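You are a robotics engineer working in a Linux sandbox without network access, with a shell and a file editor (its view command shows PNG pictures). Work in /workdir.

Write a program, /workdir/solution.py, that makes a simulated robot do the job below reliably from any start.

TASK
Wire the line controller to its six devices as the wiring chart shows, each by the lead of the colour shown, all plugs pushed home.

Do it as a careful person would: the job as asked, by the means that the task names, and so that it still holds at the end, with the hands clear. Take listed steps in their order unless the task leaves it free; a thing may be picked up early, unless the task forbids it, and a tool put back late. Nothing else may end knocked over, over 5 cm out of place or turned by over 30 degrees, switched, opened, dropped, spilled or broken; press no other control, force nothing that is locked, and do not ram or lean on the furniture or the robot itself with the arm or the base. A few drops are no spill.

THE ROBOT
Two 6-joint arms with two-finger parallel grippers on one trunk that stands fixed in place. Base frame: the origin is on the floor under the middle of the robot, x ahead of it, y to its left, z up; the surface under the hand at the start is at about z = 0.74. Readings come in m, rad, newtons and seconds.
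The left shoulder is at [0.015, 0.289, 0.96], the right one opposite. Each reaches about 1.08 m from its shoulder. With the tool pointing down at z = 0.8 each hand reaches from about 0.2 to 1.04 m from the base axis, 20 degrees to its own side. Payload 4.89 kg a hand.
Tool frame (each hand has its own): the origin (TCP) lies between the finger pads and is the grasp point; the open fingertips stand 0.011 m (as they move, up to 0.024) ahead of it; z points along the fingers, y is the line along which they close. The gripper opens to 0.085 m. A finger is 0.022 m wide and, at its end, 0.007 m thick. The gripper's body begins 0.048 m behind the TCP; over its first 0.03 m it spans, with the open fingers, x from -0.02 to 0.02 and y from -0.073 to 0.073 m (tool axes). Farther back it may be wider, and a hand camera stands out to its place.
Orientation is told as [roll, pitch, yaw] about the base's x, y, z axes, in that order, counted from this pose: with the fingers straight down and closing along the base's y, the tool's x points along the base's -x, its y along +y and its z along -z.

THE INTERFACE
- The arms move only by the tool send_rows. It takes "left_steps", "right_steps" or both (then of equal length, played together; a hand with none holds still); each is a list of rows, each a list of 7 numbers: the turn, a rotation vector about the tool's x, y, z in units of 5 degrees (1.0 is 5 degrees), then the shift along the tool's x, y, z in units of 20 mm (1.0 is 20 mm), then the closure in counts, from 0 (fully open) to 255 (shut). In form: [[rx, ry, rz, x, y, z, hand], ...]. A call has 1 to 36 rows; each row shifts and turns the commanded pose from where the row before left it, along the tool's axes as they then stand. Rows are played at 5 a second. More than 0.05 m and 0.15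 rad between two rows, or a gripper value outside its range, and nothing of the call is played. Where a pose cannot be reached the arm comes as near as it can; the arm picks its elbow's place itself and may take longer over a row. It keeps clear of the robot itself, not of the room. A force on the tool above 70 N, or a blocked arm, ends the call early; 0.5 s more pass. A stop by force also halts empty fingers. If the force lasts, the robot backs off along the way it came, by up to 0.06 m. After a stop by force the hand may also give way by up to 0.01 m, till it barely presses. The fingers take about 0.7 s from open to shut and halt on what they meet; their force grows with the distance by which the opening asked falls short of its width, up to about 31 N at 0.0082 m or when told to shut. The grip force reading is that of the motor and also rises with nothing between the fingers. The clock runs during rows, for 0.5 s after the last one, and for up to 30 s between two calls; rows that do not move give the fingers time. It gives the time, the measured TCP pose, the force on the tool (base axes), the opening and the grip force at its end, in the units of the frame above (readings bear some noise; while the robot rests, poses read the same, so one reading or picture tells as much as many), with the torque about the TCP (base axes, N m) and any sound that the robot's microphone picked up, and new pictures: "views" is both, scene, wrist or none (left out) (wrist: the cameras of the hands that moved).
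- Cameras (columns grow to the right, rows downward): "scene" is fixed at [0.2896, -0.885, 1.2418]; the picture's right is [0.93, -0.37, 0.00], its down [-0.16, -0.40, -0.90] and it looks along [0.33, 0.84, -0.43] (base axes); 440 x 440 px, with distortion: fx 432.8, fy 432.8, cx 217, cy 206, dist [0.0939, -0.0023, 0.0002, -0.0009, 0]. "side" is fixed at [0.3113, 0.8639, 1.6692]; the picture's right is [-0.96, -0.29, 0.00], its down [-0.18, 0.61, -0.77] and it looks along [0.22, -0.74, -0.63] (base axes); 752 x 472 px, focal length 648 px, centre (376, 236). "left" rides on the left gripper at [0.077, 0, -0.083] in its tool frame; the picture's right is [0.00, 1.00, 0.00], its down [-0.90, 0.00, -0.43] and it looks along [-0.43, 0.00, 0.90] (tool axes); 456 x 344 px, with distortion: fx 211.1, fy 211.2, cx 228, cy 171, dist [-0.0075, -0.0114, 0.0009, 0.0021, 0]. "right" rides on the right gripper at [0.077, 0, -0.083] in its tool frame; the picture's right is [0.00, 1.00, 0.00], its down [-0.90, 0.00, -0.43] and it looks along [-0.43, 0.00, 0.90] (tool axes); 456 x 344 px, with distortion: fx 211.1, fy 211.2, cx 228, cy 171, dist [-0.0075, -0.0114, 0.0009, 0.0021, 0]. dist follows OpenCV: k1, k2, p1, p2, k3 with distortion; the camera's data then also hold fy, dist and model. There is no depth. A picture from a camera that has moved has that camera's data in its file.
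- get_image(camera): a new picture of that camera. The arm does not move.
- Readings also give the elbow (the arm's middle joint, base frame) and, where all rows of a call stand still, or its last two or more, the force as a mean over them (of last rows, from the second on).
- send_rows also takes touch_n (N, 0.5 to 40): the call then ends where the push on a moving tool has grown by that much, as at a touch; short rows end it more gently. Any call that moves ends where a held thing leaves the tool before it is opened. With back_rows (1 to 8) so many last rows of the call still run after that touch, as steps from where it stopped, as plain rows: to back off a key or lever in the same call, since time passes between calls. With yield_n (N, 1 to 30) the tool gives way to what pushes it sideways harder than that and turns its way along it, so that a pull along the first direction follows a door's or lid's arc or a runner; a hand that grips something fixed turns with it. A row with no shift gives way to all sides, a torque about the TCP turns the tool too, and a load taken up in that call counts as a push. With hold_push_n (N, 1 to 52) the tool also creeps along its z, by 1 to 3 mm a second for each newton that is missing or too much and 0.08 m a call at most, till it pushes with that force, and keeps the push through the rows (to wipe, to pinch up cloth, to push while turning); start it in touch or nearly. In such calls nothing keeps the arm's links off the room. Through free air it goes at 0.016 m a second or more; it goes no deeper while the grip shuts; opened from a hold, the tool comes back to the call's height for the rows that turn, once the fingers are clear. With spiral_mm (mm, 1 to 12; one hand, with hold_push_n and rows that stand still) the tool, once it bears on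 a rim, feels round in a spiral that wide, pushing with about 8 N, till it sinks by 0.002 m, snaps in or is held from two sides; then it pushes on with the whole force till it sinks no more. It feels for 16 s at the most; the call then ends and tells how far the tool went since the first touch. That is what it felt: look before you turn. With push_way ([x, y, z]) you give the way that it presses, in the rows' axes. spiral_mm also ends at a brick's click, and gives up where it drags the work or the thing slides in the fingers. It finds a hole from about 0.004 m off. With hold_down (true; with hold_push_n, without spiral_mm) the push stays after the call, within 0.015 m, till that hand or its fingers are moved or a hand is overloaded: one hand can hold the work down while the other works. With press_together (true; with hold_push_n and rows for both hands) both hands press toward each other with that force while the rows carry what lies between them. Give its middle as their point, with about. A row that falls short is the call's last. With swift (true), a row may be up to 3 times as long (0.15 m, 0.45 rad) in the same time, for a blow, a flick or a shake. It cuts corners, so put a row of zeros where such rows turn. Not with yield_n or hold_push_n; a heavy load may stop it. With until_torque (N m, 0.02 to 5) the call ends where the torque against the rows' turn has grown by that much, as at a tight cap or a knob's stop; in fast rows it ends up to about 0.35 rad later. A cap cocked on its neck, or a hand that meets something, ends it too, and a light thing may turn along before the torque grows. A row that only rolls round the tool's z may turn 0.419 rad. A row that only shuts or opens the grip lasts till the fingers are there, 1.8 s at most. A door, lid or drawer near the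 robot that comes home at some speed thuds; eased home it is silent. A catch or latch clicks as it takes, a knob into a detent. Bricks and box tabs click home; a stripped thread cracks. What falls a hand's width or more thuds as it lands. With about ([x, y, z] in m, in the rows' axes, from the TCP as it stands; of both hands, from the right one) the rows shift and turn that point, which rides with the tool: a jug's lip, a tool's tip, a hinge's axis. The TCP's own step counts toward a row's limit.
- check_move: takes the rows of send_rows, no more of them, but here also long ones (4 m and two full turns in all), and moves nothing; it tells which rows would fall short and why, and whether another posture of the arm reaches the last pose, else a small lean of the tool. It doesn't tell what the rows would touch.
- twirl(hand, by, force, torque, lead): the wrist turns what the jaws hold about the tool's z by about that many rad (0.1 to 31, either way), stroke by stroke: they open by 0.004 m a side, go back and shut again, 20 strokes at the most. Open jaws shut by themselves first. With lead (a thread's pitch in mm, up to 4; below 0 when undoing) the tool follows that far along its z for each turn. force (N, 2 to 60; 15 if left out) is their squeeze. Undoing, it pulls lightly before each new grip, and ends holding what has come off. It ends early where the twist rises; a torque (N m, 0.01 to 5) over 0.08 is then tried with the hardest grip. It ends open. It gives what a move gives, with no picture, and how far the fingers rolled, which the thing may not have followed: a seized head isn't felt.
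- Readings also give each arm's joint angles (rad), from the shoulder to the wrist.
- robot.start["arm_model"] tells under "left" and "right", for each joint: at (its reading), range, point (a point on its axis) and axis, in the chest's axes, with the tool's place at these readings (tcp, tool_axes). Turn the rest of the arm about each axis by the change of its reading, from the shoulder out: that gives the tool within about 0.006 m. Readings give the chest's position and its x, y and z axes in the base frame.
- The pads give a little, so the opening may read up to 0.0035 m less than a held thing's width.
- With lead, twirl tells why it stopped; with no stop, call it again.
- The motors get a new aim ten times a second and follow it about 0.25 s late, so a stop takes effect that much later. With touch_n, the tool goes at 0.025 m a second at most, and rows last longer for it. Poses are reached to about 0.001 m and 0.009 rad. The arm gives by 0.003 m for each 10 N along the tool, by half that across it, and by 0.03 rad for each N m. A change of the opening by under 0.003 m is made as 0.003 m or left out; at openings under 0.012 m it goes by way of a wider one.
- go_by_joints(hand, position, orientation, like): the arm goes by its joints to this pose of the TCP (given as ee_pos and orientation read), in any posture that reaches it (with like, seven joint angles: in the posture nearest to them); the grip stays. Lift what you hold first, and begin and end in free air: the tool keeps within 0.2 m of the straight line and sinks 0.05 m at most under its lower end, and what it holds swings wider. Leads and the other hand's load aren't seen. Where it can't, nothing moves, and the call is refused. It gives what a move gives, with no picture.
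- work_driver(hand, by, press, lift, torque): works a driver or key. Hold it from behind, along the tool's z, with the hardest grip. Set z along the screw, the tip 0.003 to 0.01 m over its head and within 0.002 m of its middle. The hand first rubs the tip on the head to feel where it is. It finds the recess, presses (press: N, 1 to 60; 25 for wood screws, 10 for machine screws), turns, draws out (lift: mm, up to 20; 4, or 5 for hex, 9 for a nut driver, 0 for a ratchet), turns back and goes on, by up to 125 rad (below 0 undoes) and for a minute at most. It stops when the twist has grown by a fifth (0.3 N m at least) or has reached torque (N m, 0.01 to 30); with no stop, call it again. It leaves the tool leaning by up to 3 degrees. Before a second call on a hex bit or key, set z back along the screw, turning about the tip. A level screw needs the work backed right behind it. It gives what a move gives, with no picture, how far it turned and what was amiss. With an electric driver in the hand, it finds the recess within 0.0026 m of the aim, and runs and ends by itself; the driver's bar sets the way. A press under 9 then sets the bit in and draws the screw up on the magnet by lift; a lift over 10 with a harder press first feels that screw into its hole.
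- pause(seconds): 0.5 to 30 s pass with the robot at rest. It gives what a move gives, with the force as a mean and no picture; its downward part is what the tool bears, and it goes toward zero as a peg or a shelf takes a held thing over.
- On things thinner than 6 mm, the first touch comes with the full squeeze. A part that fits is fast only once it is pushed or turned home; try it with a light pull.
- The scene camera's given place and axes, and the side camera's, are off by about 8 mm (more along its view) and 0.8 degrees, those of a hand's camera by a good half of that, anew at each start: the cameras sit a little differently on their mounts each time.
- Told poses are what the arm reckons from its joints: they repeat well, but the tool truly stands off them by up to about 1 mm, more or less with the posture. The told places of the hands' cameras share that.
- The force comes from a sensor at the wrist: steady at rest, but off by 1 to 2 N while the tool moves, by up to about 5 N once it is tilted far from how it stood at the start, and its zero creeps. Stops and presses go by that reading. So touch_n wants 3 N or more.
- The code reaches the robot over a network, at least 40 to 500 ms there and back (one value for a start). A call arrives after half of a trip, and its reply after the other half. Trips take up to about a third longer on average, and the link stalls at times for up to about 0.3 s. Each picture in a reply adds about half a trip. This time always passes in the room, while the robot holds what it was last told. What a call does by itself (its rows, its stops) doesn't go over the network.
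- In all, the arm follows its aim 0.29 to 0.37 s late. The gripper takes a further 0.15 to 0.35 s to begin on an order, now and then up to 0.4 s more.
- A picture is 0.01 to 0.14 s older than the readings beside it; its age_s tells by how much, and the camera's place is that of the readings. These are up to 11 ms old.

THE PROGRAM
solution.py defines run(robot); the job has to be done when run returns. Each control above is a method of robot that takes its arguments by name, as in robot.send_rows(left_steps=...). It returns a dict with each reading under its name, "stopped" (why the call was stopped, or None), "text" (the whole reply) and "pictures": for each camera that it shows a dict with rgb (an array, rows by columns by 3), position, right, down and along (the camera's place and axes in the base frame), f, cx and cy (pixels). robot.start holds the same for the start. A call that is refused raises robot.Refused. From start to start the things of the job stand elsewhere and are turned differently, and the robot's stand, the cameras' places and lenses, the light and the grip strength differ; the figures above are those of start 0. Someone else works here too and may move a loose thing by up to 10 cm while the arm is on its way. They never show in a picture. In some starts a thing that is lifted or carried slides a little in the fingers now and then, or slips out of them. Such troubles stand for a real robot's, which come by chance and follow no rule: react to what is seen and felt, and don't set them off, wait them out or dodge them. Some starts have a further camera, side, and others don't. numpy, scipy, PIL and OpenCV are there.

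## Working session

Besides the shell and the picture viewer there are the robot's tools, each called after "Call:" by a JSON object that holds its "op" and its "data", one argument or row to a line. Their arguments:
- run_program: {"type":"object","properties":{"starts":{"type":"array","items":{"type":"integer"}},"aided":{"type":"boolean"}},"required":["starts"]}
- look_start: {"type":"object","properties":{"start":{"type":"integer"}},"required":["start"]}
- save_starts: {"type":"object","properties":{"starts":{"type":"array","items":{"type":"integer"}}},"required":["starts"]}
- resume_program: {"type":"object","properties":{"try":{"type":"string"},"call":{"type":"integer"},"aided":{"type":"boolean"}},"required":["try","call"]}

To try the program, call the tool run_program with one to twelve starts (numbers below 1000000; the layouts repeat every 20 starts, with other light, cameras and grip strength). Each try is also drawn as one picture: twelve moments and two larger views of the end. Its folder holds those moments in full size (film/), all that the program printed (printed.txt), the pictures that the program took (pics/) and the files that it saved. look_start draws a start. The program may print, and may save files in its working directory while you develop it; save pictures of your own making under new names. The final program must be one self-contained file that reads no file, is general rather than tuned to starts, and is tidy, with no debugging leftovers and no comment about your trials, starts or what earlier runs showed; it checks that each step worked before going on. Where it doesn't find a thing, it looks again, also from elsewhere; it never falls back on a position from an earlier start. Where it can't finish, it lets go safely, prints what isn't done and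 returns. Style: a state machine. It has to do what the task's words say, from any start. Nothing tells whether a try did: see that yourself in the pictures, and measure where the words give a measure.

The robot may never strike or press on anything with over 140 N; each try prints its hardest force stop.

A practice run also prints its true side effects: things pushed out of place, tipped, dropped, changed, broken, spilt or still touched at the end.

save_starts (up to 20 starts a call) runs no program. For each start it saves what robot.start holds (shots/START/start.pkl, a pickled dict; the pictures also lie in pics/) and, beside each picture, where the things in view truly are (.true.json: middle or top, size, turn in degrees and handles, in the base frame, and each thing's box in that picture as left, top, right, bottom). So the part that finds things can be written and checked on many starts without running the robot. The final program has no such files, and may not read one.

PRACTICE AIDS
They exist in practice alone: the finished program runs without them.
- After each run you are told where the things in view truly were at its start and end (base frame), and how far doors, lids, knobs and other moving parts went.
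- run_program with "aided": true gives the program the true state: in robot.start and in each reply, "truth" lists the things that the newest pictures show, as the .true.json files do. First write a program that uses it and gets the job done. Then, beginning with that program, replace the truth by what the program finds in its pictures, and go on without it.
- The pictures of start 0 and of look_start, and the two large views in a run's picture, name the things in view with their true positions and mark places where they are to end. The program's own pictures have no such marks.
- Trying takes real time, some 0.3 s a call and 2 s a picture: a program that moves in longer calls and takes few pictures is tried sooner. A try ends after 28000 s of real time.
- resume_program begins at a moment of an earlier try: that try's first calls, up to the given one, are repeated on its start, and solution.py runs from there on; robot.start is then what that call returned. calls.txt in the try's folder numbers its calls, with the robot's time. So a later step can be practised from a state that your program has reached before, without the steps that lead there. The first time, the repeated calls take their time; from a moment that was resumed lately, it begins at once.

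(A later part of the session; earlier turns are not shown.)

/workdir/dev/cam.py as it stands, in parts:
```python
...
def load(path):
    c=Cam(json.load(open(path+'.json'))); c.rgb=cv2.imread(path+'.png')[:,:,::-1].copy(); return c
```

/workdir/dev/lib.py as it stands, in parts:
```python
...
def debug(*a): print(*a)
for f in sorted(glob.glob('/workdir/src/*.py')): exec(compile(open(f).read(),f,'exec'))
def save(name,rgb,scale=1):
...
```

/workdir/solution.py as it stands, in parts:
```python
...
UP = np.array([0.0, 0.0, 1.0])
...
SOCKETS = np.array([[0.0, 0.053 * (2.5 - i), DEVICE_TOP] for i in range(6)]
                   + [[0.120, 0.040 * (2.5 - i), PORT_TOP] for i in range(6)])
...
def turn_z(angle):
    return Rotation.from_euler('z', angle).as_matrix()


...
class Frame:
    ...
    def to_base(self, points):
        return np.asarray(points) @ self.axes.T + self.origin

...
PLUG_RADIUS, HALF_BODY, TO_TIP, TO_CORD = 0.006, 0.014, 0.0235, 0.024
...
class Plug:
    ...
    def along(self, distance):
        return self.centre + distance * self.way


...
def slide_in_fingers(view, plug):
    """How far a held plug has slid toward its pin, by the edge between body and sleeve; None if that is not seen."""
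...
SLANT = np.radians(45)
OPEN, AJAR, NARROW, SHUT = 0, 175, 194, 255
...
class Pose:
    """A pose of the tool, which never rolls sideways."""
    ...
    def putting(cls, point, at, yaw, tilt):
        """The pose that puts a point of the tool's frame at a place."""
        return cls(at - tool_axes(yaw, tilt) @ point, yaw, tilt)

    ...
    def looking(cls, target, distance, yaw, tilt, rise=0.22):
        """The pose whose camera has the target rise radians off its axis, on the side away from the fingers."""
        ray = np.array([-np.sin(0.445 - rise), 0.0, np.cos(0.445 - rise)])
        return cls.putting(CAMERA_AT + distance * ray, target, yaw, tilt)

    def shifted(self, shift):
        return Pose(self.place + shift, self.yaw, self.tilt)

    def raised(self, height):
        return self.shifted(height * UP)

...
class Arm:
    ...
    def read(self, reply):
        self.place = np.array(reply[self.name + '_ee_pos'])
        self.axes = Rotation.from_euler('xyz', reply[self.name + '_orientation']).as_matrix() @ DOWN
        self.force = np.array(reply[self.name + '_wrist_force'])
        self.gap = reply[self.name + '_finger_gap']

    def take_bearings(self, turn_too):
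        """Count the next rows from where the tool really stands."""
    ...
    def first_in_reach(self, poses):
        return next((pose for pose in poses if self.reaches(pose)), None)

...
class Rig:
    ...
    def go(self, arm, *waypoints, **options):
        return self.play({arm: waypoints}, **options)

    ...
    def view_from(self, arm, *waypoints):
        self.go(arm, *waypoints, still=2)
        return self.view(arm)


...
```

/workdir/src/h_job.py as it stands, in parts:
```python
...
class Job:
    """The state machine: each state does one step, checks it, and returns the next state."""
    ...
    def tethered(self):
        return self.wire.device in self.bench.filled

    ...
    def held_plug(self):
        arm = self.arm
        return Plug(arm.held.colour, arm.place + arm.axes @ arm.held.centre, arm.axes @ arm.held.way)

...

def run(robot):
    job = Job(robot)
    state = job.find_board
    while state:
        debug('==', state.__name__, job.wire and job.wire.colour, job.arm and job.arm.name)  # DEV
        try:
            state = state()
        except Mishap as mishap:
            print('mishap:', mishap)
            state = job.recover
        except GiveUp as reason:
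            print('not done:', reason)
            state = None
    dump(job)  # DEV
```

```bash
cd /workdir && head -5 runs/010_start1/calls.txt | cut -c1-300; cat dev/base.py; cat src/e_chart.py | head -30
```

```text
1 2.2 s send_rows
2 2.4 s get_image
3 2.7 s get_image
4 6.2 s send_rows
5 8.6 s send_rows
import numpy as np, cv2, pickle, time
from scipy.spatial.transform import Rotation as Rot
DOWN = np.diag([-1.0, 1.0, -1.0])
def R_of(rpy): return Rot.from_euler('xyz', rpy).as_matrix() @ DOWN
def rpy_of(R): return Rot.from_matrix(R @ DOWN).as_euler('xyz')
def RT(yaw=0, tilt=0):
    "tilt>0: fingers point toward the camera's side (-x at yaw 0)"
    return Rot.from_euler('z', yaw, degrees=True).as_matrix() @ Rot.from_euler('y', tilt, degrees=True).as_matrix() @ DOWN
class Bot:
    def __init__(s, robot):
        s.r = robot; s.last = dict(robot.start); s.grip = {'left': 0, 'right': 0}; s.log = []; s.cmd = {h: s.pose(h) for h in s.grip}
    def pose(s, h): return np.array(s.last[h + '_ee_pos']), R_of(s.last[h + '_orientation'])
    def rows(s, p0, R0, p1, R1, g, step=0.04, turn=0.14, n=None):
        rv = Rot.from_matrix(R0.T @ R1).as_rotvec()
        n = n or max(1, int(np.ceil(max(np.linalg.norm(p1 - p0) / step, np.linalg.norm(rv) / turn))))
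        out = []; R = R0
        for i in range(n):
            d = R.T @ (p1 - p0) / n
            out.append([*(np.degrees(rv / n) / 5), *(d / 0.02), g])
            R = R @ Rot.from_rotvec(rv / n).as_matrix()
        return [[float(v) for v in r] for r in out]
    def send(s, **k):
        t = time.time()
        o = s.r.send_rows(**k); s.last.update(o); s.log.append(o); o['wall'] = time.time() - t
        return o
    def go(s, h, p, R, g=None, step=0.04, turn=0.14, hold=0, **k):
        if g is not None: s.grip[h] = g
        p0, R0 = s.cmd[h]; p = np.array(p, float)
        rows = s.rows(p0, R0, p, R, s.grip[h], step, turn) + [[0]*6 + [s.grip[h]]] * hold
        while len(rows) > 36:
            s.send(**{h + '_steps': rows[:36]}); rows = rows[36:]
        o = s.send(**{h + '_steps': rows}, **k)
        p1, R1 = s.pose(h); s.cmd[h] = (p1, R1) if o['stopped'] else (p, R)
        print(f"t={o['clock']:.1f} wall={o['wall']:.1f} {h} at {p1} err {np.round((p1-p)*1000,1)} rot {np.round(np.degrees(Rot.from_matrix(R1@R.T).as_rotvec()),2)} F {o[h+'_wrist_force']} gap {o[h+'_finger_gap']} gf {o[h+'_grasp_force']} T {o[h+'_torque']} stop {o['stopped']}", [l for l in o['text'].split('\n') if not l.startswith(('left', 'right', 'clock', 'chest'))])
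        return o
    def save(s): pickle.dump(s.log, open('log.pkl', 'wb'))
# ---------------------------------------------------------------- the chart

CHART_LEAN, CHART_HALF_WIDTH = np.radians(30), 0.214
CHART_ROWS = 0.2265 - 0.0397 * np.arange(6)


def chart_spots(ups, lefts):
    """Points of each of the chart's rows, in its own frame: origin under its middle, x away from the reader."""
    up, left = np.moveaxis(stencil(ups, lefts) + np.c_[CHART_ROWS, 0 * CHART_ROWS][:, None], -1, 0)
    return np.stack([up * np.sin(CHART_LEAN), left, 0.002 + up * np.cos(CHART_LEAN)], -1)


def locate_chart(view, board):
    """Pose of the chart behind the board, from the pattern of its port badges and lead bars."""
    inked = np.hstack([chart_spots((-9, 0, 9), (155, 181)), chart_spots((-8.5,), (130, 60, -10))]).reshape(-1, 3)
    blank = np.hstack([chart_spots((-19, 19), (168,)), chart_spots((0,), (195,)), chart_spots((8,), (140, -20)),
                       chart_spots((-19,), (130, -10))]).reshape(-1, 3)
    paper = view.rgb.min(axis=2)
    ink = ramp(paper / np.percentile(paper[view.free > 0], 93), 0.8, 0.45).astype(np.float32)
    pose, score = np.array([0.25, 0.0, 0.0]), 0.0
    for blur, steps, counts in ((1.5, (0.006, 0.008, 0.04), (15, 32, 5)), (0.7, (0.0015, 0.002, 0.01), (4, 4, 4))):
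        image = cv2.GaussianBlur(ink, (0, 0), blur)
        xs, ys, yaws = (value + step * np.arange(-n, n + 1) for value, step, n in zip(pose, steps, counts))
        places = np.array([[x, y, 0.0] for x in xs for y in ys])
        score = -1.0
        for yaw in yaws:
            points = places[:, None] + np.vstack([inked, blank]) @ turn_z(yaw).T
            values, seen = view.sample(board.to_base(points), image)
            values[~seen] = 0.5
            scores = values[:, :len(inked)].mean(axis=1) - values[:, len(inked):].mean(axis=1)
```

```bash
cd /workdir && ls runs/005_start0 runs/005_start0/film runs/005_start0/pics | head -70; ls runs/010_start0/*.jpg | grep k0; ls runs/010_start2/*.jpg | grep k0; cat dev/mont.py
```

```text
runs/005_start0:
calls.txt
film
film.png
log.pkl
pics
printed.txt
solution.py

runs/005_start0/film:
00_51s.png
01_53s.png
02_59s.png
03_64s.png
04_69s.png
05_74s.png
06_74s.png
07_80s.png
08_85s.png
09_86s.png
10_93s.png
11_94s.png

runs/005_start0/pics:
033_right.json
033_right.png
033_scene.json
033_scene.png
034_right.json
034_right.png
053_left.json
053_left.png
055_right.json
055_right.png
059_right.json
059_right.png
059_scene.json
059_scene.png
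060_left.json
060_left.png
062_right.json
062_right.png
062_scene.json
062_scene.png
runs/010_start0/k0083_aloft.jpg
runs/010_start0/k0121_aloft.jpg
runs/010_start0/k0158_aloft.jpg
runs/010_start0/k0163_trailed.jpg
runs/010_start0/k0184_left.jpg
runs/010_start0/k0260_lifted.jpg
runs/010_start0/k0295_failed.jpg
runs/010_start0/k0329_lifted.jpg
runs/010_start0/k0364_failed.jpg
runs/010_start0/k0400_lifted.jpg
runs/010_start0/k0434_failed.jpg
runs/010_start2/k0068_aloft.jpg
runs/010_start2/k0105_aloft.jpg
runs/010_start2/k0108_trailed.jpg
runs/010_start2/k0133_left.jpg
runs/010_start2/k0160_lifted.jpg
runs/010_start2/k0187_failed.jpg
runs/010_start2/k0217_lifted.jpg
runs/010_start2/k0283_failed.jpg
runs/010_start2/k0344_lifted.jpg
runs/010_start2/k0372_failed.jpg
runs/010_start2/k0402_lifted.jpg
runs/010_start2/k0429_failed.jpg
import sys,cv2,numpy as np
# usage: mont.py out cols scale files...
out,cols,sc=sys.argv[1],int(sys.argv[2]),float(sys.argv[3]); fs=sys.argv[4:]
ims=[]
for f in fs:
    im=cv2.imread(f); im=cv2.resize(im,None,fx=sc,fy=sc,interpolation=cv2.INTER_CUBIC if sc>1 else cv2.INTER_AREA)
    cv2.putText(im,f.split('/')[-1][:-4],(4,16),0,0.55,(0,255,255),1,cv2.LINE_AA); ims.append(im)
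H=max(i.shape[0] for i in ims);W=max(i.shape[1] for i in ims)
ims=[np.pad(i,((0,H-i.shape[0]),(0,W-i.shape[1]),(0,0))) for i in ims]
while len(ims)%cols: ims.append(np.zeros_like(ims[0]))
cv2.imwrite(out,np.vstack([np.hstack(ims[i:i+cols]) for i in range(0,len(ims),cols)]))
```

```bash
cd /workdir && python dev/mont.py tmp/m.png 3 1 runs/005_start0/pics/059_right.png runs/005_start0/pics/062_right.png runs/005_start0/pics/062_scene.png runs/005_start0/pics/060_left.png runs/005_start0/pics/033_right.png runs/005_start0/pics/034_right.png
```

```text
(no output)
```

View /workdir/tmp/m.png

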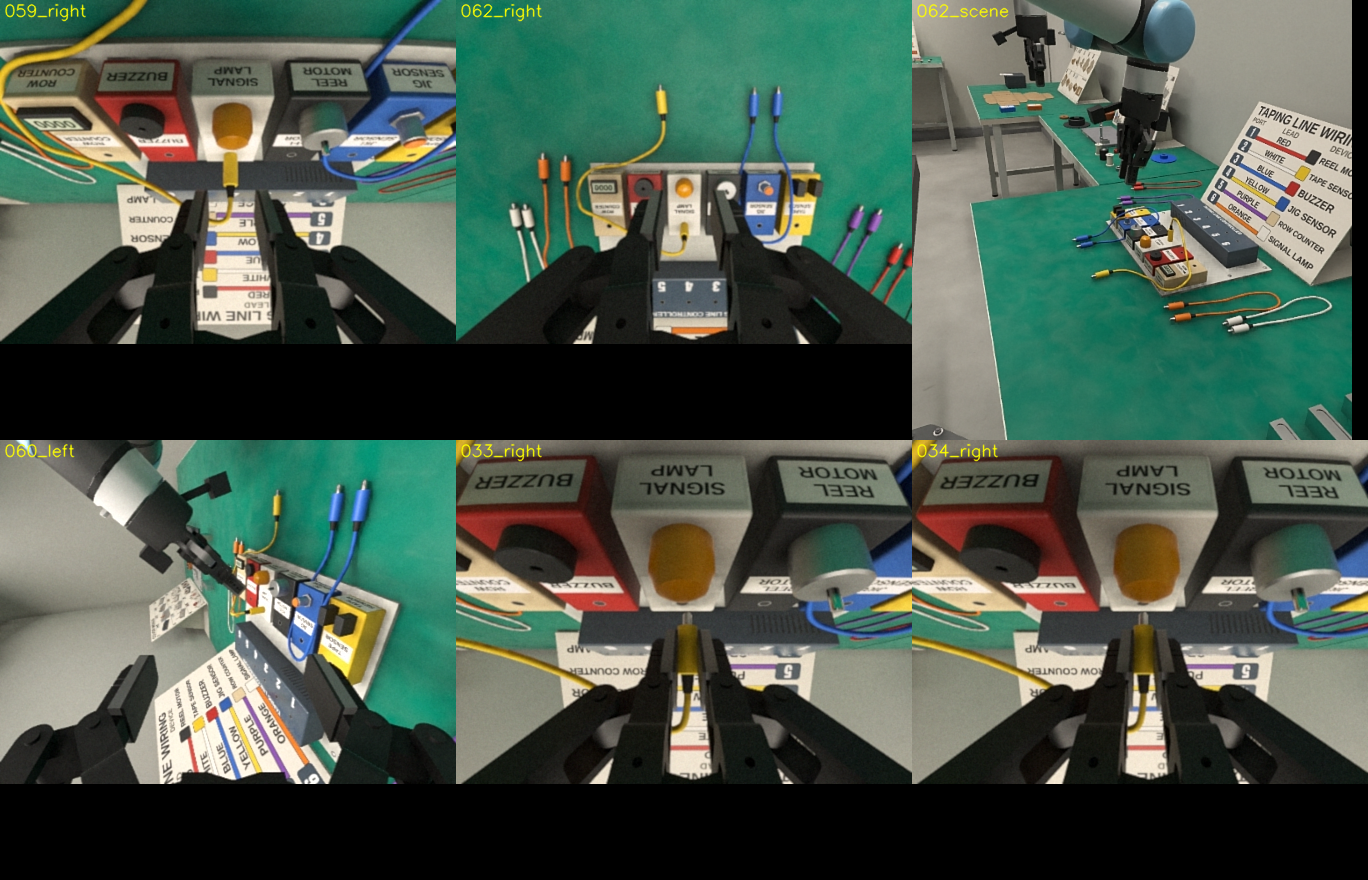

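```bash
cd /workdir && cat > dev/hooks.py <<'EOF'



import pickle, time, io, base64, zlib, traceback, os
np.set_printoptions(suppress=True, linewidth=200, precision=4)
LOG, CLOCK, CALLS = [], [0.0], [0]
PEEK = __PEEK__
RESUME = __RESUME__
LOGF = open('log.txt', 'w')
def debug(*a): print(f'[{CLOCK[0]:.0f}]', *a, file=LOGF, flush=True)
class Counted:
    def __init__(self, robot): self._r = robot
    def __getattr__(self, name):
        f = getattr(self._r, name)
        if name in ('start', 'Refused'): return f
        def call(**k):
            CALLS[0] += 1
            r = f(**k); CLOCK[0] = r.get('clock', CLOCK[0])
            return r
        return call
def trace(rig, moves, reply):
    extra = [l for l in reply['text'].split('\n') if l and not l.startswith(('left', 'right', 'clock', 'chest'))]
    for arm in moves:
        print(f"   #{CALLS[0]} {reply['clock']:.1f} {arm.name[0]} {arm.place} y{np.degrees(arm.aim.yaw):.0f} t{np.degrees(arm.aim.tilt):.0f} e{((arm.place - arm.aim.place) * 1000).round(1)} F{arm.force} g{arm.gap}", (reply['stopped'] or '')[:60], [e[:300] for e in extra if not e.startswith('stop')] or '', file=LOGF, flush=True)
def keep(rig, arm, reply):
    picture = dict(reply['pictures'][arm.name])
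    entry = dict(arm=arm.name, picture=picture, gap=arm.gap, mount=arm.camera.mount, balance=arm.camera.balance, level=arm.camera.level, clock=CLOCK[0], place=arm.place, axes=arm.axes,
                 held=arm.held and (arm.held.colour, arm.held.centre, arm.held.way), board=arm.board and [*arm.board.origin, arm.board.yaw], truth=reply.get('truth'), call=CALLS[0])
    LOG.append(entry)
    debug('view', CALLS[0])
def peek(job, name):
    if PEEK:
        cam = 'side' if 'side' in job.rig.robot.start.get('pictures', {}) else 'scene'
        r = job.rig.robot.get_image(camera=cam)
        debug('peek', name, CALLS[0])
class P(pickle.Pickler):
    def persistent_id(self, obj):
        if isinstance(obj, type) and obj.__module__ == Job.__module__ and globals().get(obj.__name__) is obj: return obj.__name__
        if isinstance(obj, Counted): return 'ROBOT'
        if isinstance(obj, View): return 'NONE'
class U(pickle.Unpickler):
    def persistent_load(self, key): return None if key == 'NONE' else globals()[key]
STATES = {}
def note_state(job, state):
    debug('==', state.__name__, job.wire and job.wire.colour, job.arm and job.arm.name, 'call', CALLS[0])
    if job.bench is not None and state.__name__ in ('find_plug', 'push_in', 'finish', 'inspect', 'plan_work', 'carry_to_device', 'carry_to_port', 'lay_out'):
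        buf = io.BytesIO(); P(buf).dump((job, state.__name__)); STATES.setdefault(CALLS[0], zlib.compress(buf.getvalue(), 1))
def begin(robot):
    global ROBOT
    ROBOT = Counted(robot)
    if RESUME:
        CALLS[0] = RESUME[0]
        job, name = U(io.BytesIO(zlib.decompress(base64.b64decode(RESUME[1])))).load()
        return job, getattr(job, name)
    job = Job(ROBOT)
    return job, job.find_board
def dump(job):
    pickle.dump(LOG, open('log.pkl', 'wb')); pickle.dump(STATES, open('states.pkl', 'wb'))
    print('END', round(CLOCK[0]), 'filled', sorted(job.bench.filled) if job.bench else None, 'looks', [w.looks for w in job.wires])
EOF
cat > dev/build.py <<'EOF'
"usage: build.py [dev|peek|final] [+extra.py] [resume=RUN:CALL]"
import glob,sys,re,pickle,base64
mode=sys.argv[1] if len(sys.argv)>1 else 'dev'
s=''.join(open(f).read() for f in sorted(glob.glob('/workdir/src/*.py')))
if mode=='final':
    s=''.join(l for l in s.splitlines(True) if not l.rstrip().endswith('# DEV'))
else:
    resume=None
    for a in sys.argv[2:]:
        if a.startswith('resume='):
            r,c=a[7:].split(':'); resume=(int(c),base64.b64encode(pickle.load(open(f'/workdir/runs/{r}/states.pkl','rb'))[int(c)]).decode())
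    s=s.replace('    job = Job(robot)\n    state = job.find_board\n','    job, state = begin(robot)\n')
    s=s.replace('def run(robot):','def run_job(robot):')
    s+=open('/workdir/dev/hooks.py').read().replace('__PEEK__',str(mode=='peek')).replace('__RESUME__',repr(resume))
    s+='''
def run(robot):
    try: run_job(robot)
    except Exception:
        traceback.print_exc(); debug(traceback.format_exc()); pickle.dump(LOG, open('log.pkl', 'wb')); pickle.dump(STATES, open('states.pkl', 'wb'))
'''
    for a in sys.argv[2:]:
        if a.startswith('+'): s+=open('/workdir/'+a[1:]).read()
compile(s,'solution.py','exec'); open('/workdir/solution.py','w').write(s); print(len(s.splitlines()),'lines')
EOF
python - <<'EOF'
import re
p='/workdir/src/h_job.py'; s=open(p).read()
s=s.replace("        debug('==', state.__name__, job.wire and job.wire.colour, job.arm and job.arm.name)  # DEV\n","        note_state(job, state)  # DEV\n")
open(p,'w').write(s)
EOF
cat > dev/exp_push.py <<'EOF'

def tell(job, tag, other=None):
    arm = job.arm
    r = job.rig.robot.get_image(camera=(other or arm).name); keep(job.rig, other or arm, r)
    mine = job.held_plug()
    for t in r.get('truth') or []:
        if t['name'] == job.wire.colour + ' plug' and np.linalg.norm(np.array(t.get('centre', t.get('top', [0, 0, 0]))) - mine.centre) < 0.04:
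            debug('TRUTH', tag, {k: v for k, v in t.items() if k not in ('name', 'box')}, 'mine', mine.centre, mine.way.round(3))
def raw(job, arm, rows, **k):
    reply = job.rig.robot.send_rows(**{arm.name + '_steps': rows}, **k)
    for a in job.arms: a.read(reply)
    trace(job.rig, [arm], reply)
    debug('RAW', reply['stopped'], reply[arm.name + '_torque'])
    arm.take_bearings(turn_too=False)
    return reply
def push_in(self):
    arm = self.arm
    other = self.arms[arm is self.arms[0]]
    index = self.wire.port if self.tethered() else self.wire.device
    mouth, yaw = arm.board.to_base(SOCKETS[index]), arm.aim.yaw
    debug('mouth', mouth, 'by other', other.board.to_base(SOCKETS[index]))
    view = self.rig.view_from(arm, Pose.putting(arm.held.along(TO_TIP), mouth + 0.05 * UP, yaw, -SLANT))
    slide = slide_in_fingers(view, self.held_plug())
    tip = arm.held.along(TO_TIP)
    seat = Pose.putting(tip, mouth, yaw, -SLANT)
    self.rig.go(arm, seat.raised(0.005), step=0.02, still=2)
    tell(self, 'hover')
    pose = other.first_in_reach(Pose.looking(mouth + 0.02 * UP, 0.21, yaw - other.side * a, -t, rise=0.35) for a in (1.57, 1.3, 1.1, 0.9) for t in (0.9, 0.7))
    if pose:
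        try:
            self.rig.go(other, pose.raised(0.15), pose, still=2)
        except Mishap as m:
            debug('other', m); pose = None
    eye = other if pose else None
    tell(self, 'hover', eye)
    def state(tag):
        debug('STATE', tag, 'tip-mouth', (((arm.place + arm.axes @ tip - mouth) @ turn_z(yaw)) * 1000).round(1), 'F', ((arm.force - rest) @ turn_z(yaw)).round(1))
    for shift, push in [((0, 0), 20), ((2.5, 0), 20), ((-2.5, 0), 25), ((0, 2.5), 25)]:
        aim = seat.shifted(turn_z(yaw) @ [*shift, 0] * 0.001)
        self.rig.go(arm, aim.raised(0.003), step=0.004, still=2); rest = arm.force
        way = [float(v) for v in arm.axes.T @ -UP]
        r = raw(self, arm, [[0.0] * 6 + [SHUT]] * 3, hold_push_n=push, spiral_mm=4, push_way=way)
        state(f'spiral {shift}')
        tell(self, 'pushed', eye)
        here = arm.aim
        for up in (0.004, 0.008, 0.012, 0.016):
            self.rig.go(arm, here.raised(up), step=0.002, still=2, pushing=True); state(f'pull {up}')
        arm.take_bearings(turn_too=False)
        self.rig.go(arm, aim.raised(0.005), step=0.004, still=2)
        tell(self, 'pulled', eye)
        slide_in_fingers(self.rig.view(arm), self.held_plug())
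    return None
Job.push_in = push_in
_plan = Job.plan_work
def plan_work(self):
    r = _plan(self); self.to_park = []
    self.wires.sort(key=lambda w: w.colour != 'yellow')
    return r
Job.plan_work = plan_work
EOF
python dev/build.py dev +dev/exp_push.py
```

```text
1259 lines
```

Call:
{"op": "run_program", "data": {
  "starts": [0,1,2,3],
  "aided": true
}}

```text
start 0: the program ran to its end; ended at 220 s after 85 calls; force stops 0; side effects: wr yellow lead a is still touched; picture: runs/011_start0/film.png
truly, at the start (base frame, m): red lead middle [0.868, 0.185, 0.743]; red plug middle [0.759, 0.222, 0.746], turned -101.0 degrees; red plug middle [0.753, 0.191, 0.746], turned -101.0 degrees; white lead middle [0.793, -0.413, 0.743]; white plug middle [0.681, -0.404, 0.746], turned -89.0 degrees; white plug middle [0.68, -0.423, 0.746], turned -92.0 degrees; blue lead middle [0.623, -0.052, 0.767]; blue plug middle [0.515, -0.037, 0.746], turned -88.0 degrees; blue plug middle [0.516, -0.068, 0.746], turned -88.0 degrees; yellow lead middle [0.621, -0.422, 0.743]; yellow plug middle [0.519, -0.37, 0.746], turned -84.0 degrees; yellow plug middle [0.522, -0.402, 0.746], turned -84.0 degrees; purple lead middle [0.799, 0.102, 0.743]; purple plug middle [0.691, 0.139, 0.746], turned -101.0 degrees; purple plug middle [0.685, 0.107, 0.746], turned -101.0 degrees; orange lead middle [0.716, -0.364, 0.743]
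truly, at the end (base frame, m): red lead middle [0.868, 0.185, 0.743]; red plug middle [0.759, 0.222, 0.746], turned -101.0 degrees; red plug middle [0.753, 0.191, 0.746], turned -101.0 degrees; white lead middle [0.793, -0.413, 0.743]; white plug middle [0.681, -0.404, 0.746], turned -89.0 degrees; white plug middle [0.68, -0.423, 0.746], turned -92.0 degrees; blue lead middle [0.623, -0.052, 0.767]; blue plug middle [0.515, -0.037, 0.746], turned -88.0 degrees; blue plug middle [0.516, -0.068, 0.746], turned -87.0 degrees; yellow lead middle [0.702, -0.151, 0.799]; yellow plug middle [0.68, -0.053, 0.811], turned -108.0 degrees; yellow plug middle [0.581, -0.162, 0.756], turned -45.0 degrees; purple lead middle [0.799, 0.102, 0.743]; purple plug middle [0.691, 0.139, 0.746], turned -101.0 degrees; purple plug middle [0.685, 0.107, 0.746], turned -101.0 degrees; orange lead middle [0.716, -0.364, 0.743]
chart: port 1 red to device 3, port 2 white to device 1, port 3 blue to device 5, port 4 yellow to device 2, port 5 purple to device 6, port 6 orange to device 4
END 219 filled [] looks [1, 0, 0, 0, 0, 0]

start 1: the program ran to its end; ended at 183 s after 85 calls; force stops 0; side effects: wr yellow lead a is still touched; picture: runs/011_start1/film.png
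truly, at the start (base frame, m): red lead middle [0.602, 0.253, 0.743]; red plug middle [0.499, 0.247, 0.746], turned -103.0 degrees; red plug middle [0.492, 0.216, 0.746], turned -103.0 degrees; white lead middle [0.66, -0.179, 0.743]; white plug middle [0.547, -0.162, 0.746], turned -90.0 degrees; white plug middle [0.546, -0.194, 0.746], turned -90.0 degrees; blue lead middle [0.747, 0.218, 0.743]; blue plug middle [0.634, 0.237, 0.746], turned -92.0 degrees; blue plug middle [0.633, 0.206, 0.746], turned -92.0 degrees; yellow lead middle [0.846, -0.413, 0.743]; yellow plug middle [0.734, -0.39, 0.746], turned -94.0 degrees; yellow plug middle [0.732, -0.422, 0.746], turned -94.0 degrees; purple lead middle [0.83, 0.272, 0.743]; purple plug middle [0.734, 0.304, 0.746], turned -124.0 degrees; purple plug middle [0.716, 0.277, 0.746], turned -124.0 degrees; orange lead middle [0.612, -0.162, 0.746]
truly, at the end (base frame, m): red lead middle [0.602, 0.253, 0.743]; red plug middle [0.499, 0.247, 0.746], turned -103.0 degrees; red plug middle [0.492, 0.216, 0.746], turned -103.0 degrees; white lead middle [0.66, -0.179, 0.743]; white plug middle [0.547, -0.162, 0.746], turned -90.0 degrees; white plug middle [0.546, -0.194, 0.746], turned -90.0 degrees; blue lead middle [0.747, 0.218, 0.743]; blue plug middle [0.634, 0.237, 0.746], turned -92.0 degrees; blue plug middle [0.633, 0.206, 0.746], turned -92.0 degrees; yellow lead middle [0.688, 0.011, 0.801]; yellow plug middle [0.68, 0.096, 0.809], turned -125.0 degrees; yellow plug middle [0.558, -0.029, 0.756], turned -64.0 degrees; purple lead middle [0.83, 0.272, 0.743]; purple plug middle [0.734, 0.304, 0.746], turned -124.0 degrees; purple plug middle [0.716, 0.277, 0.746], turned -124.0 degrees; orange lead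 middle [0.613, -0.162, 0.746]
chart: port 1 red to device 3, port 2 white to device 1, port 3 blue to device 5, port 4 yellow to device 2, port 5 purple to device 6, port 6 orange to device 4
END 183 filled [] looks [1, 0, 0, 0, 0, 0]

start 2: the program ran to its end; ended at 167 s after 85 calls; force stops 0; side effects: wr yellow lead b is still touched; picture: runs/011_start2/film.png
truly, at the start (base frame, m): red lead middle [0.528, 0.233, 0.743]; red plug middle [0.416, 0.207, 0.746], turned -69.0 degrees; red plug middle [0.428, 0.177, 0.746], turned -69.0 degrees; white lead middle [0.531, -0.234, 0.764]; white plug middle [0.424, -0.239, 0.746], turned -82.0 degrees; white plug middle [0.429, -0.271, 0.746], turned -82.0 degrees; blue lead middle [0.545, 0.044, 0.775]; blue plug middle [0.445, 0.074, 0.746], turned -95.0 degrees; blue plug middle [0.443, 0.043, 0.746], turned -95.0 degrees; yellow lead middle [0.726, -0.404, 0.743]; yellow plug middle [0.616, -0.436, 0.746], turned -66.0 degrees; yellow plug middle [0.629, -0.465, 0.746], turned -66.0 degrees; purple lead middle [0.622, 0.122, 0.743]; purple plug middle [0.512, 0.154, 0.746], turned -99.0 degrees; purple plug middle [0.508, 0.123, 0.746], turned -99.0 degrees; orange lead middle [0.694, -0.293, 0.743]
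truly, at the end (base frame, m): red lead middle [0.528, 0.233, 0.743]; red plug middle [0.416, 0.207, 0.746], turned -69.0 degrees; red plug middle [0.428, 0.177, 0.746], turned -69.0 degrees; white lead middle [0.531, -0.234, 0.764]; white plug middle [0.424, -0.239, 0.746], turned -82.0 degrees; white plug middle [0.429, -0.271, 0.746], turned -82.0 degrees; blue lead middle [0.548, 0.045, 0.761]; blue plug middle [0.445, 0.074, 0.746], turned -93.0 degrees; blue plug middle [0.441, 0.041, 0.746], turned -91.0 degrees; yellow lead middle [0.605, -0.104, 0.799]; yellow plug middle [0.473, -0.125, 0.755], turned 150.0 degrees; yellow plug middle [0.578, -0.004, 0.806], turned -108.0 degrees; purple lead middle [0.622, 0.122, 0.743]; purple plug middle [0.512, 0.154, 0.746], turned -99.0 degrees; purple plug middle [0.508, 0.123, 0.746], turned -99.0 degrees; orange lead middle [0.694, -0.293, 0.743]
chart: port 1 red to device 3, port 2 white to device 1, port 3 blue to device 5, port 4 yellow to device 2, port 5 purple to device 6, port 6 orange to device 4
END 166 filled [] looks [1, 0, 0, 0, 0, 0]

start 3: the program ran to its end; ended at 194 s after 85 calls; force stops 0; side effects: wr yellow lead a is still touched; picture: runs/011_start3/film.png
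truly, at the start (base frame, m): red lead middle [0.659, 0.11, 0.743]; red plug middle [0.545, 0.115, 0.746], turned -85.0 degrees; red plug middle [0.548, 0.084, 0.746], turned -85.0 degrees; white lead middle [0.587, -0.321, 0.746]; white plug middle [0.491, -0.261, 0.746], turned -84.0 degrees; white plug middle [0.495, -0.293, 0.746], turned -84.0 degrees; blue lead middle [0.617, 0.039, 0.743]; blue plug middle [0.532, 0.023, 0.746], turned -117.0 degrees; blue plug middle [0.518, -0.005, 0.746], turned -117.0 degrees; yellow lead middle [0.765, -0.476, 0.743]; yellow plug middle [0.652, -0.462, 0.746], turned -89.0 degrees; yellow plug middle [0.652, -0.494, 0.746], turned -89.0 degrees; purple lead middle [0.716, 0.209, 0.743]; purple plug middle [0.602, 0.195, 0.746], turned -75.0 degrees; purple plug middle [0.61, 0.164, 0.746], turned -75.0 degrees; orange lead middle [0.695, -0.336, 0.743]
truly, at the end (base frame, m): red lead middle [0.659, 0.11, 0.743]; red plug middle [0.545, 0.115, 0.746], turned -85.0 degrees; red plug middle [0.548, 0.084, 0.746], turned -85.0 degrees; white lead middle [0.587, -0.321, 0.746]; white plug middle [0.491, -0.261, 0.746], turned -84.0 degrees; white plug middle [0.495, -0.293, 0.746], turned -84.0 degrees; blue lead middle [0.617, 0.039, 0.743]; blue plug middle [0.532, 0.023, 0.746], turned -117.0 degrees; blue plug middle [0.518, -0.005, 0.746], turned -117.0 degrees; yellow lead middle [0.709, -0.142, 0.801]; yellow plug middle [0.68, -0.053, 0.808], turned -122.0 degrees; yellow plug middle [0.576, -0.148, 0.756], turned -92.0 degrees; purple lead middle [0.716, 0.209, 0.743]; purple plug middle [0.602, 0.195, 0.746], turned -75.0 degrees; purple plug middle [0.61, 0.164, 0.746], turned -75.0 degrees; orange lead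 middle [0.695, -0.336, 0.743]
chart: port 1 red to device 3, port 2 white to device 1, port 3 blue to device 5, port 4 yellow to device 2, port 5 purple to device 6, port 6 orange to device 4
END 193 filled [] looks [1, 0, 0, 0, 0, 0]
```

```bash
cd /workdir; for s in 0 1; do echo "--- $s"; sed -n '/== push_in/,$p' runs/011_start$s/log.txt | grep -v "view\|^   #.* e\[.*g0.01[0-9]* *$" | cut -c1-420; done
```

```text
--- 0
[88] == push_in yellow right call 39
[88] mouth [ 0.6778 -0.0548  0.7752] by other [ 0.6784 -0.0554  0.7738]
[90] slide -0.0024 130.0 31.0
[93] TRUTH hover {'centre': [0.678, -0.055, 0.805], 'size': [0.012, 0.012, 0.048], 'yaw': -114.0, 'tilt': 1, 'foot_top_z': [0.781, 0.829]} mine [ 0.6781 -0.055   0.8036] [ 0.001  0.001 -1.   ]
   #44 99.6 l [0.7053 0.0024 0.918 ] y-115 t-52 e[ 0.6 -0.  -0.3] F[-1.4  0.3  0.8] g0.0851  
[100] TRUTH hover {'centre': [0.678, -0.055, 0.805], 'size': [0.012, 0.012, 0.048], 'yaw': -113.0, 'tilt': 1, 'foot_top_z': [0.781, 0.829]} mine [ 0.6784 -0.0554  0.8037] [ 0.001  0.001 -1.   ]
   #47 108.2 r [ 0.6609 -0.0468  0.7971] y-25 t-45 e[  0.6  -0.2 -18.9] F[ 1.1 -3.6 -0.2] g0.0122 stopped in row 3 (right hand): it sank and bears again, or i ['the right tool went since the first touch: [0.0004, 0.0001, -0.0112]', 'heard: snap']
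[108] RAW stopped in row 3 (right hand): it sank and bears again, or is held from two sides; the commanded pose is now the measured one [0.21, -0.01, 0.22]
[108] STATE spiral (0, 0) tip-mouth [  5.4  -0.3 -13. ] F [ 0.3 -1.2  0.9]
[108] TRUTH pushed {'centre': [0.679, -0.055, 0.788], 'size': [0.012, 0.012, 0.048], 'yaw': -111.0, 'tilt': 0, 'foot_top_z': [0.764, 0.812]} mine [ 0.6795 -0.0559  0.7855] [ 0.128 -0.065 -0.99 ]
[111] STATE pull 0.004 tip-mouth [  5.6  -0.3 -11.4] F [ 1.1 -0.5 -7.9]
   #50 113.2 r [ 0.6608 -0.0465  0.8058] y-25 t-45 e[-0.1  0.3  0.7] F[ 3.2 -4.2  1.5] g0.0122  ['heard: pop']
[113] STATE pull 0.008 tip-mouth [ 5.4 -0.1 -4.2] F [ 2.5 -0.8  2.6]
[115] STATE pull 0.012 tip-mouth [ 3.9 -0.3 -2.2] F [ 0.5 -0.5 -0.5]
[118] STATE pull 0.016 tip-mouth [ 3.9 -0.1  2.1] F [ 0.2 -1.  -0.4]
[120] TRUTH pulled {'centre': [0.678, -0.055, 0.81], 'size': [0.012, 0.012, 0.048], 'yaw': -111.0, 'tilt': 1, 'foot_top_z': [0.786, 0.834]} mine [ 0.6784 -0.0551  0.8069] [ 0.127 -0.065 -0.99 ]
[120] slide -0.005 139.0 35.0
   #57 141.9 r [ 0.6608 -0.0482  0.798 ] y-25 t-45 e[ -1.4   0.1 -17.9] F[-0.6 -0.9 12.2] g0.0122  ['the right tool went since the first touch: [-0.0023, 0.0002, -0.0092]']
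[142] RAW None [0.28, -0.02, 0.19]
[142] STATE spiral (2.5, 0) tip-mouth [  3.4  -0.2 -13.7] F [-2.   0.7 13.3]
[142] TRUTH pushed {'centre': [0.679, -0.055, 0.791], 'size': [0.012, 0.012, 0.048], 'yaw': -100.0, 'tilt': 1, 'foot_top_z': [0.767, 0.815]} mine [ 0.6792 -0.0557  0.7849] [ 0.067 -0.03  -0.997]
[145] STATE pull 0.004 tip-mouth [  3.4  -0.2 -13.6] F [-1.9  1.7  5.1]
[147] STATE pull 0.008 tip-mouth [  3.4  -0.2 -13.7] F [ 1.   3.7 -2.9]
[149] STATE pull 0.012 tip-mouth [  3.3  -0.3 -12.9] F [ 1.6  4.3 -7.6]
[151] STATE pull 0.016 tip-mouth [ 3.5 -1.  -4.3] F [ 0.7 -0.  -0.3]
[153] TRUTH pulled {'centre': [0.68, -0.055, 0.812], 'size': [0.012, 0.012, 0.048], 'yaw': -101.0, 'tilt': 0, 'foot_top_z': [0.788, 0.835]} mine [ 0.6807 -0.0553  0.8056] [ 0.059 -0.032 -0.998]
[153] slide -0.0078 144.0 33.0
   #67 174.7 r [ 0.6619 -0.0455  0.8027] y-25 t-45 e[  3.5  -0.2 -13.1] F[0.4 2.7 8.3] g0.0115  ['the right tool went since the first touch: [0.0036, 0.0, -0.0033]']
[175] RAW None [0.24, -0.01, 0.11]
[175] STATE spiral (-2.5, 0) tip-mouth [  0.4   2.7 -10.5] F [-3.1  4.1  8.8]
[175] TRUTH pushed {'centre': [0.68, -0.053, 0.795], 'size': [0.012, 0.012, 0.048], 'yaw': -105.0, 'tilt': 28, 'foot_top_z': [0.771, 0.819]} mine [ 0.6793 -0.0527  0.7881] [-0.     0.007 -1.   ]
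[178] STATE pull 0.004 tip-mouth [  1.5   0.9 -10.4] F [-0.5  0.2  0.1]
[180] STATE pull 0.008 tip-mouth [ 1.9  0.7 -5.8] F [-0.3 -0.  -0.5]
[182] STATE pull 0.012 tip-mouth [ 1.9  0.9 -2.9] F [-0.3 -0.  -0.8]
[184] STATE pull 0.016 tip-mouth [2.  0.9 1.1] F [-0.6  0.1 -0.7]
[186] TRUTH pulled {'centre': [0.677, -0.053, 0.811], 'size': [0.012, 0.012, 0.048], 'yaw': -105.0, 'tilt': 28, 'foot_top_z': [0.786, 0.835]} mine [ 0.676  -0.0533  0.8038] [-0.002 -0.002 -1.   ]
[186] slide -0.0084 229.0 69.0
   #77 207.6 r [ 0.6619 -0.0442  0.802 ] y-25 t-45 e[  0.2   0.4 -14.2] F[ 0.7 -3.6  8.2] g0.0115  ['the right tool went since the first touch: [0.0001, 0.0002, -0.0006]']
[208] RAW None [0.1, -0.02, 0.07]
[208] STATE spiral (0, 2.5) tip-mouth [ -0.    2.7 -11.2] F [ 0.2 -1.4  8.9]
[208] TRUTH pushed {'centre': [0.68, -0.053, 0.794], 'size': [0.012, 0.012, 0.048], 'yaw': -108.0, 'tilt': 31, 'foot_top_z': [0.771, 0.818]} mine [ 0.6789 -0.0524  0.7875] [ 0.002  0.001 -1.   ]
[210] STATE pull 0.004 tip-mouth [ -0.    2.9 -11. ] F [ 0.4 -0.1  0.5]
[212] STATE pull 0.008 tip-mouth [-0.   3.  -6.8] F [ 0.3 -0.3 -0.5]
[215] STATE pull 0.012 tip-mouth [-0.1  2.8 -3.8] F [-0.2 -0.1 -0.8]
[217] STATE pull 0.016 tip-mouth [-0.   2.9  0.4] F [ 0.4 -0.1 -0.7]
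[219] TRUTH pulled {'centre': [0.68, -0.053, 0.811], 'size': [0.012, 0.012, 0.048], 'yaw': -108.0, 'tilt': 31, 'foot_top_z': [0.787, 0.835]} mine [ 0.6789 -0.0522  0.8042] [ 0.002  0.001 -1.   ]
[219] slide -0.0082 223.0 69.0
--- 1
[78] == push_in yellow right call 39
[78] mouth [0.6788 0.0959 0.7761] by other [0.6804 0.0943 0.7749]
[80] slide -0.002 112.0 31.0
[83] TRUTH hover {'centre': [0.679, 0.094, 0.804], 'size': [0.012, 0.012, 0.048], 'yaw': -117.0, 'tilt': 1, 'foot_top_z': [0.78, 0.828]} mine [0.6789 0.0952 0.8046] [-0.004  0.    -1.   ]
   #44 88.3 l [0.7061 0.1533 0.9197] y-115 t-52 e[ 0.6 -0.   0.5] F[-1.7 -1.2 -7. ] g0.0851  
[88] TRUTH hover {'centre': [0.679, 0.095, 0.804], 'size': [0.012, 0.012, 0.048], 'yaw': -117.0, 'tilt': 1, 'foot_top_z': [0.78, 0.827]} mine [0.6785 0.0956 0.8046] [-0.004  0.    -1.   ]
   #47 95.3 r [0.6604 0.1044 0.8016] y-25 t-45 e[ -0.2   0.  -14.8] F[ 0.1 -0.1  1.4] g0.0119 stopped in row 3 (right hand): it sank and bears again, or i ['the right tool went since the first touch: [-0.0005, 0.0003, -0.0086]', 'heard: snap']
[95] RAW stopped in row 3 (right hand): it sank and bears again, or is held from two sides; the commanded pose is now the measured one [-0.07, -0.04, -0.04]
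[95] STATE spiral (0, 0) tip-mouth [  1.4  -0.5 -10.2] F [-0.2 -0.5  1.8]
[95] TRUTH pushed {'centre': [0.679, 0.095, 0.788], 'size': [0.012, 0.012, 0.048], 'yaw': -119.0, 'tilt': 1, 'foot_top_z': [0.764, 0.812]} mine [0.6783 0.0957 0.7893] [ 0.067 -0.035 -0.997]
[98] STATE pull 0.004 tip-mouth [ 1.2 -0.2 -9.3] F [-0.4 -0.7 -8.2]
   #50 99.5 r [0.6606 0.1048 0.8105] y-25 t-45 e[0.2 0.4 0.9] F[ 0.1 -2.1  2.5] g0.0119  ['heard: pop']
[100] STATE pull 0.008 tip-mouth [ 1.3 -0.2 -1.3] F [ 0.7 -2.3  2.9]
[101] STATE pull 0.012 tip-mouth [0.2 0.2 0.8] F [-0.5 -0.1 -0.2]
[103] STATE pull 0.016 tip-mouth [0.  0.2 4.5] F [-0.7 -0.4 -0.5]
[105] TRUTH pulled {'centre': [0.68, 0.094, 0.805], 'size': [0.012, 0.012, 0.048], 'yaw': -119.0, 'tilt': 1, 'foot_top_z': [0.781, 0.829]} mine [0.6794 0.0949 0.806 ] [ 0.059 -0.032 -0.998]
[105] slide -0.0024 101.0 34.0
   #57 124.5 r [0.6649 0.1034 0.8062] y-25 t-45 e[  1.2   0.2 -10. ] F[-6.  -6.1  8. ] g0.0116  ['the right tool went since the first touch: [0.0017, 0.0004, -0.0042]']
[124] RAW None [-0.35, -0.06, -0.15]
[124] STATE spiral (2.5, 0) tip-mouth [ 4.2 -0.4 -6.5] F [-2.5 -8.4  8.2]
[124] TRUTH pushed {'centre': [0.682, 0.094, 0.794], 'size': [0.012, 0.012, 0.048], 'yaw': -124.0, 'tilt': 9, 'foot_top_z': [0.769, 0.818]} mine [0.6823 0.0949 0.793 ] [ 0.011 -0.046 -0.999]
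[127] STATE pull 0.004 tip-mouth [ 4.2 -0.3 -6.5] F [-2.9 -7.7  1.2]
[128] STATE pull 0.008 tip-mouth [ 4.1 -0.3 -6.4] F [-2.6 -5.7 -3.6]
[130] STATE pull 0.012 tip-mouth [4.7 2.4 0.2] F [-0.2  0.4 -0.9]
[132] STATE pull 0.016 tip-mouth [4.8 2.4 4.5] F [-0.1 -0.  -0.8]
[134] TRUTH pulled {'centre': [0.682, 0.094, 0.806], 'size': [0.012, 0.012, 0.048], 'yaw': -123.0, 'tilt': 9, 'foot_top_z': [0.781, 0.83]} mine [0.6812 0.0948 0.8048] [ 0.012 -0.034 -0.999]
[134] slide -0.004 139.0 54.0
   #67 154.2 r [0.663 0.103 0.803] y-25 t-45 e[  3.4  -1.6 -13.3] F[0.4 0.9 0.9] g0.0116 stopped in row 3 (right hand): it sank and bears again, or i ['the right tool went since the first touch: [0.0032, -0.0018, -0.0072]']
[154] RAW stopped in row 3 (right hand): it sank and bears again, or is held from two sides; the commanded pose is now the measured one [-0.11, -0.08, -0.08]
[154] STATE spiral (-2.5, 0) tip-mouth [ 5.  -0.4 -8.4] F [-0.3  0.3  1.4]
[154] TRUTH pushed {'centre': [0.681, 0.094, 0.793], 'size': [0.012, 0.012, 0.048], 'yaw': -123.0, 'tilt': 6, 'foot_top_z': [0.768, 0.817]} mine [0.6813 0.0946 0.7911] [ 0.081 -0.045 -0.996]
[156] STATE pull 0.004 tip-mouth [ 4.8 -0.6 -4.2] F [-0.3 -0.5  1.2]
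[158] STATE pull 0.008 tip-mouth [ 4.9 -0.6 -1.4] F [-0.8  0.1 -0.9]
[160] STATE pull 0.012 tip-mouth [ 4.1 -0.3  2.3] F [-0.7 -0.1 -0.4]
[162] STATE pull 0.016 tip-mouth [ 4.3 -0.2  6.2] F [-0.3  0.1 -0.4]
[163] TRUTH pulled {'centre': [0.677, 0.096, 0.808], 'size': [0.012, 0.012, 0.048], 'yaw': -123.0, 'tilt': 6, 'foot_top_z': [0.784, 0.833]} mine [0.6769 0.0967 0.8068] [ 0.077 -0.044 -0.996]
[163] slide -0.0046 150.0 51.0
   #77 173.5 r [0.6642 0.1029 0.8031] y-25 t-45 e[  1.4  -2.7 -13.4] F[0.1 0.6 0.9] g0.0116 stopped in row 3 (right hand): it sank and bears again, or i ['the right tool went since the first touch: [0.0015, -0.0032, -0.0063]']
[174] RAW stopped in row 3 (right hand): it sank and bears again, or is held from two sides; the commanded pose is now the measured one [-0.08, -0.11, -0.04]
[174] STATE spiral (0, 2.5) tip-mouth [ 6.9 -0.6 -7.8] F [0.1 0.  1.3]
[174] TRUTH pushed {'centre': [0.683, 0.093, 0.794], 'size': [0.012, 0.012, 0.048], 'yaw': -125.0, 'tilt': 10, 'foot_top_z': [0.769, 0.818]} mine [0.6825 0.0939 0.7916] [ 0.098 -0.061 -0.993]
[176] STATE pull 0.004 tip-mouth [ 7.1 -0.7 -4.7] F [0.1 0.4 0.7]
[178] STATE pull 0.008 tip-mouth [ 6.1 -0.4 -0.7] F [-0.1 -0.4 -0.4]
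[179] STATE pull 0.012 tip-mouth [ 5.5 -0.   3.2] F [ 0.4 -0.4 -0.8]
[181] STATE pull 0.016 tip-mouth [5.5 0.1 6.9] F [-0.1 -0.4 -0.3]
[183] TRUTH pulled {'centre': [0.68, 0.096, 0.809], 'size': [0.012, 0.012, 0.048], 'yaw': -125.0, 'tilt': 10, 'foot_top_z': [0.784, 0.833]} mine [0.6805 0.0965 0.8064] [ 0.095 -0.059 -0.994]
[183] slide -0.0058 151.0 60.0
```

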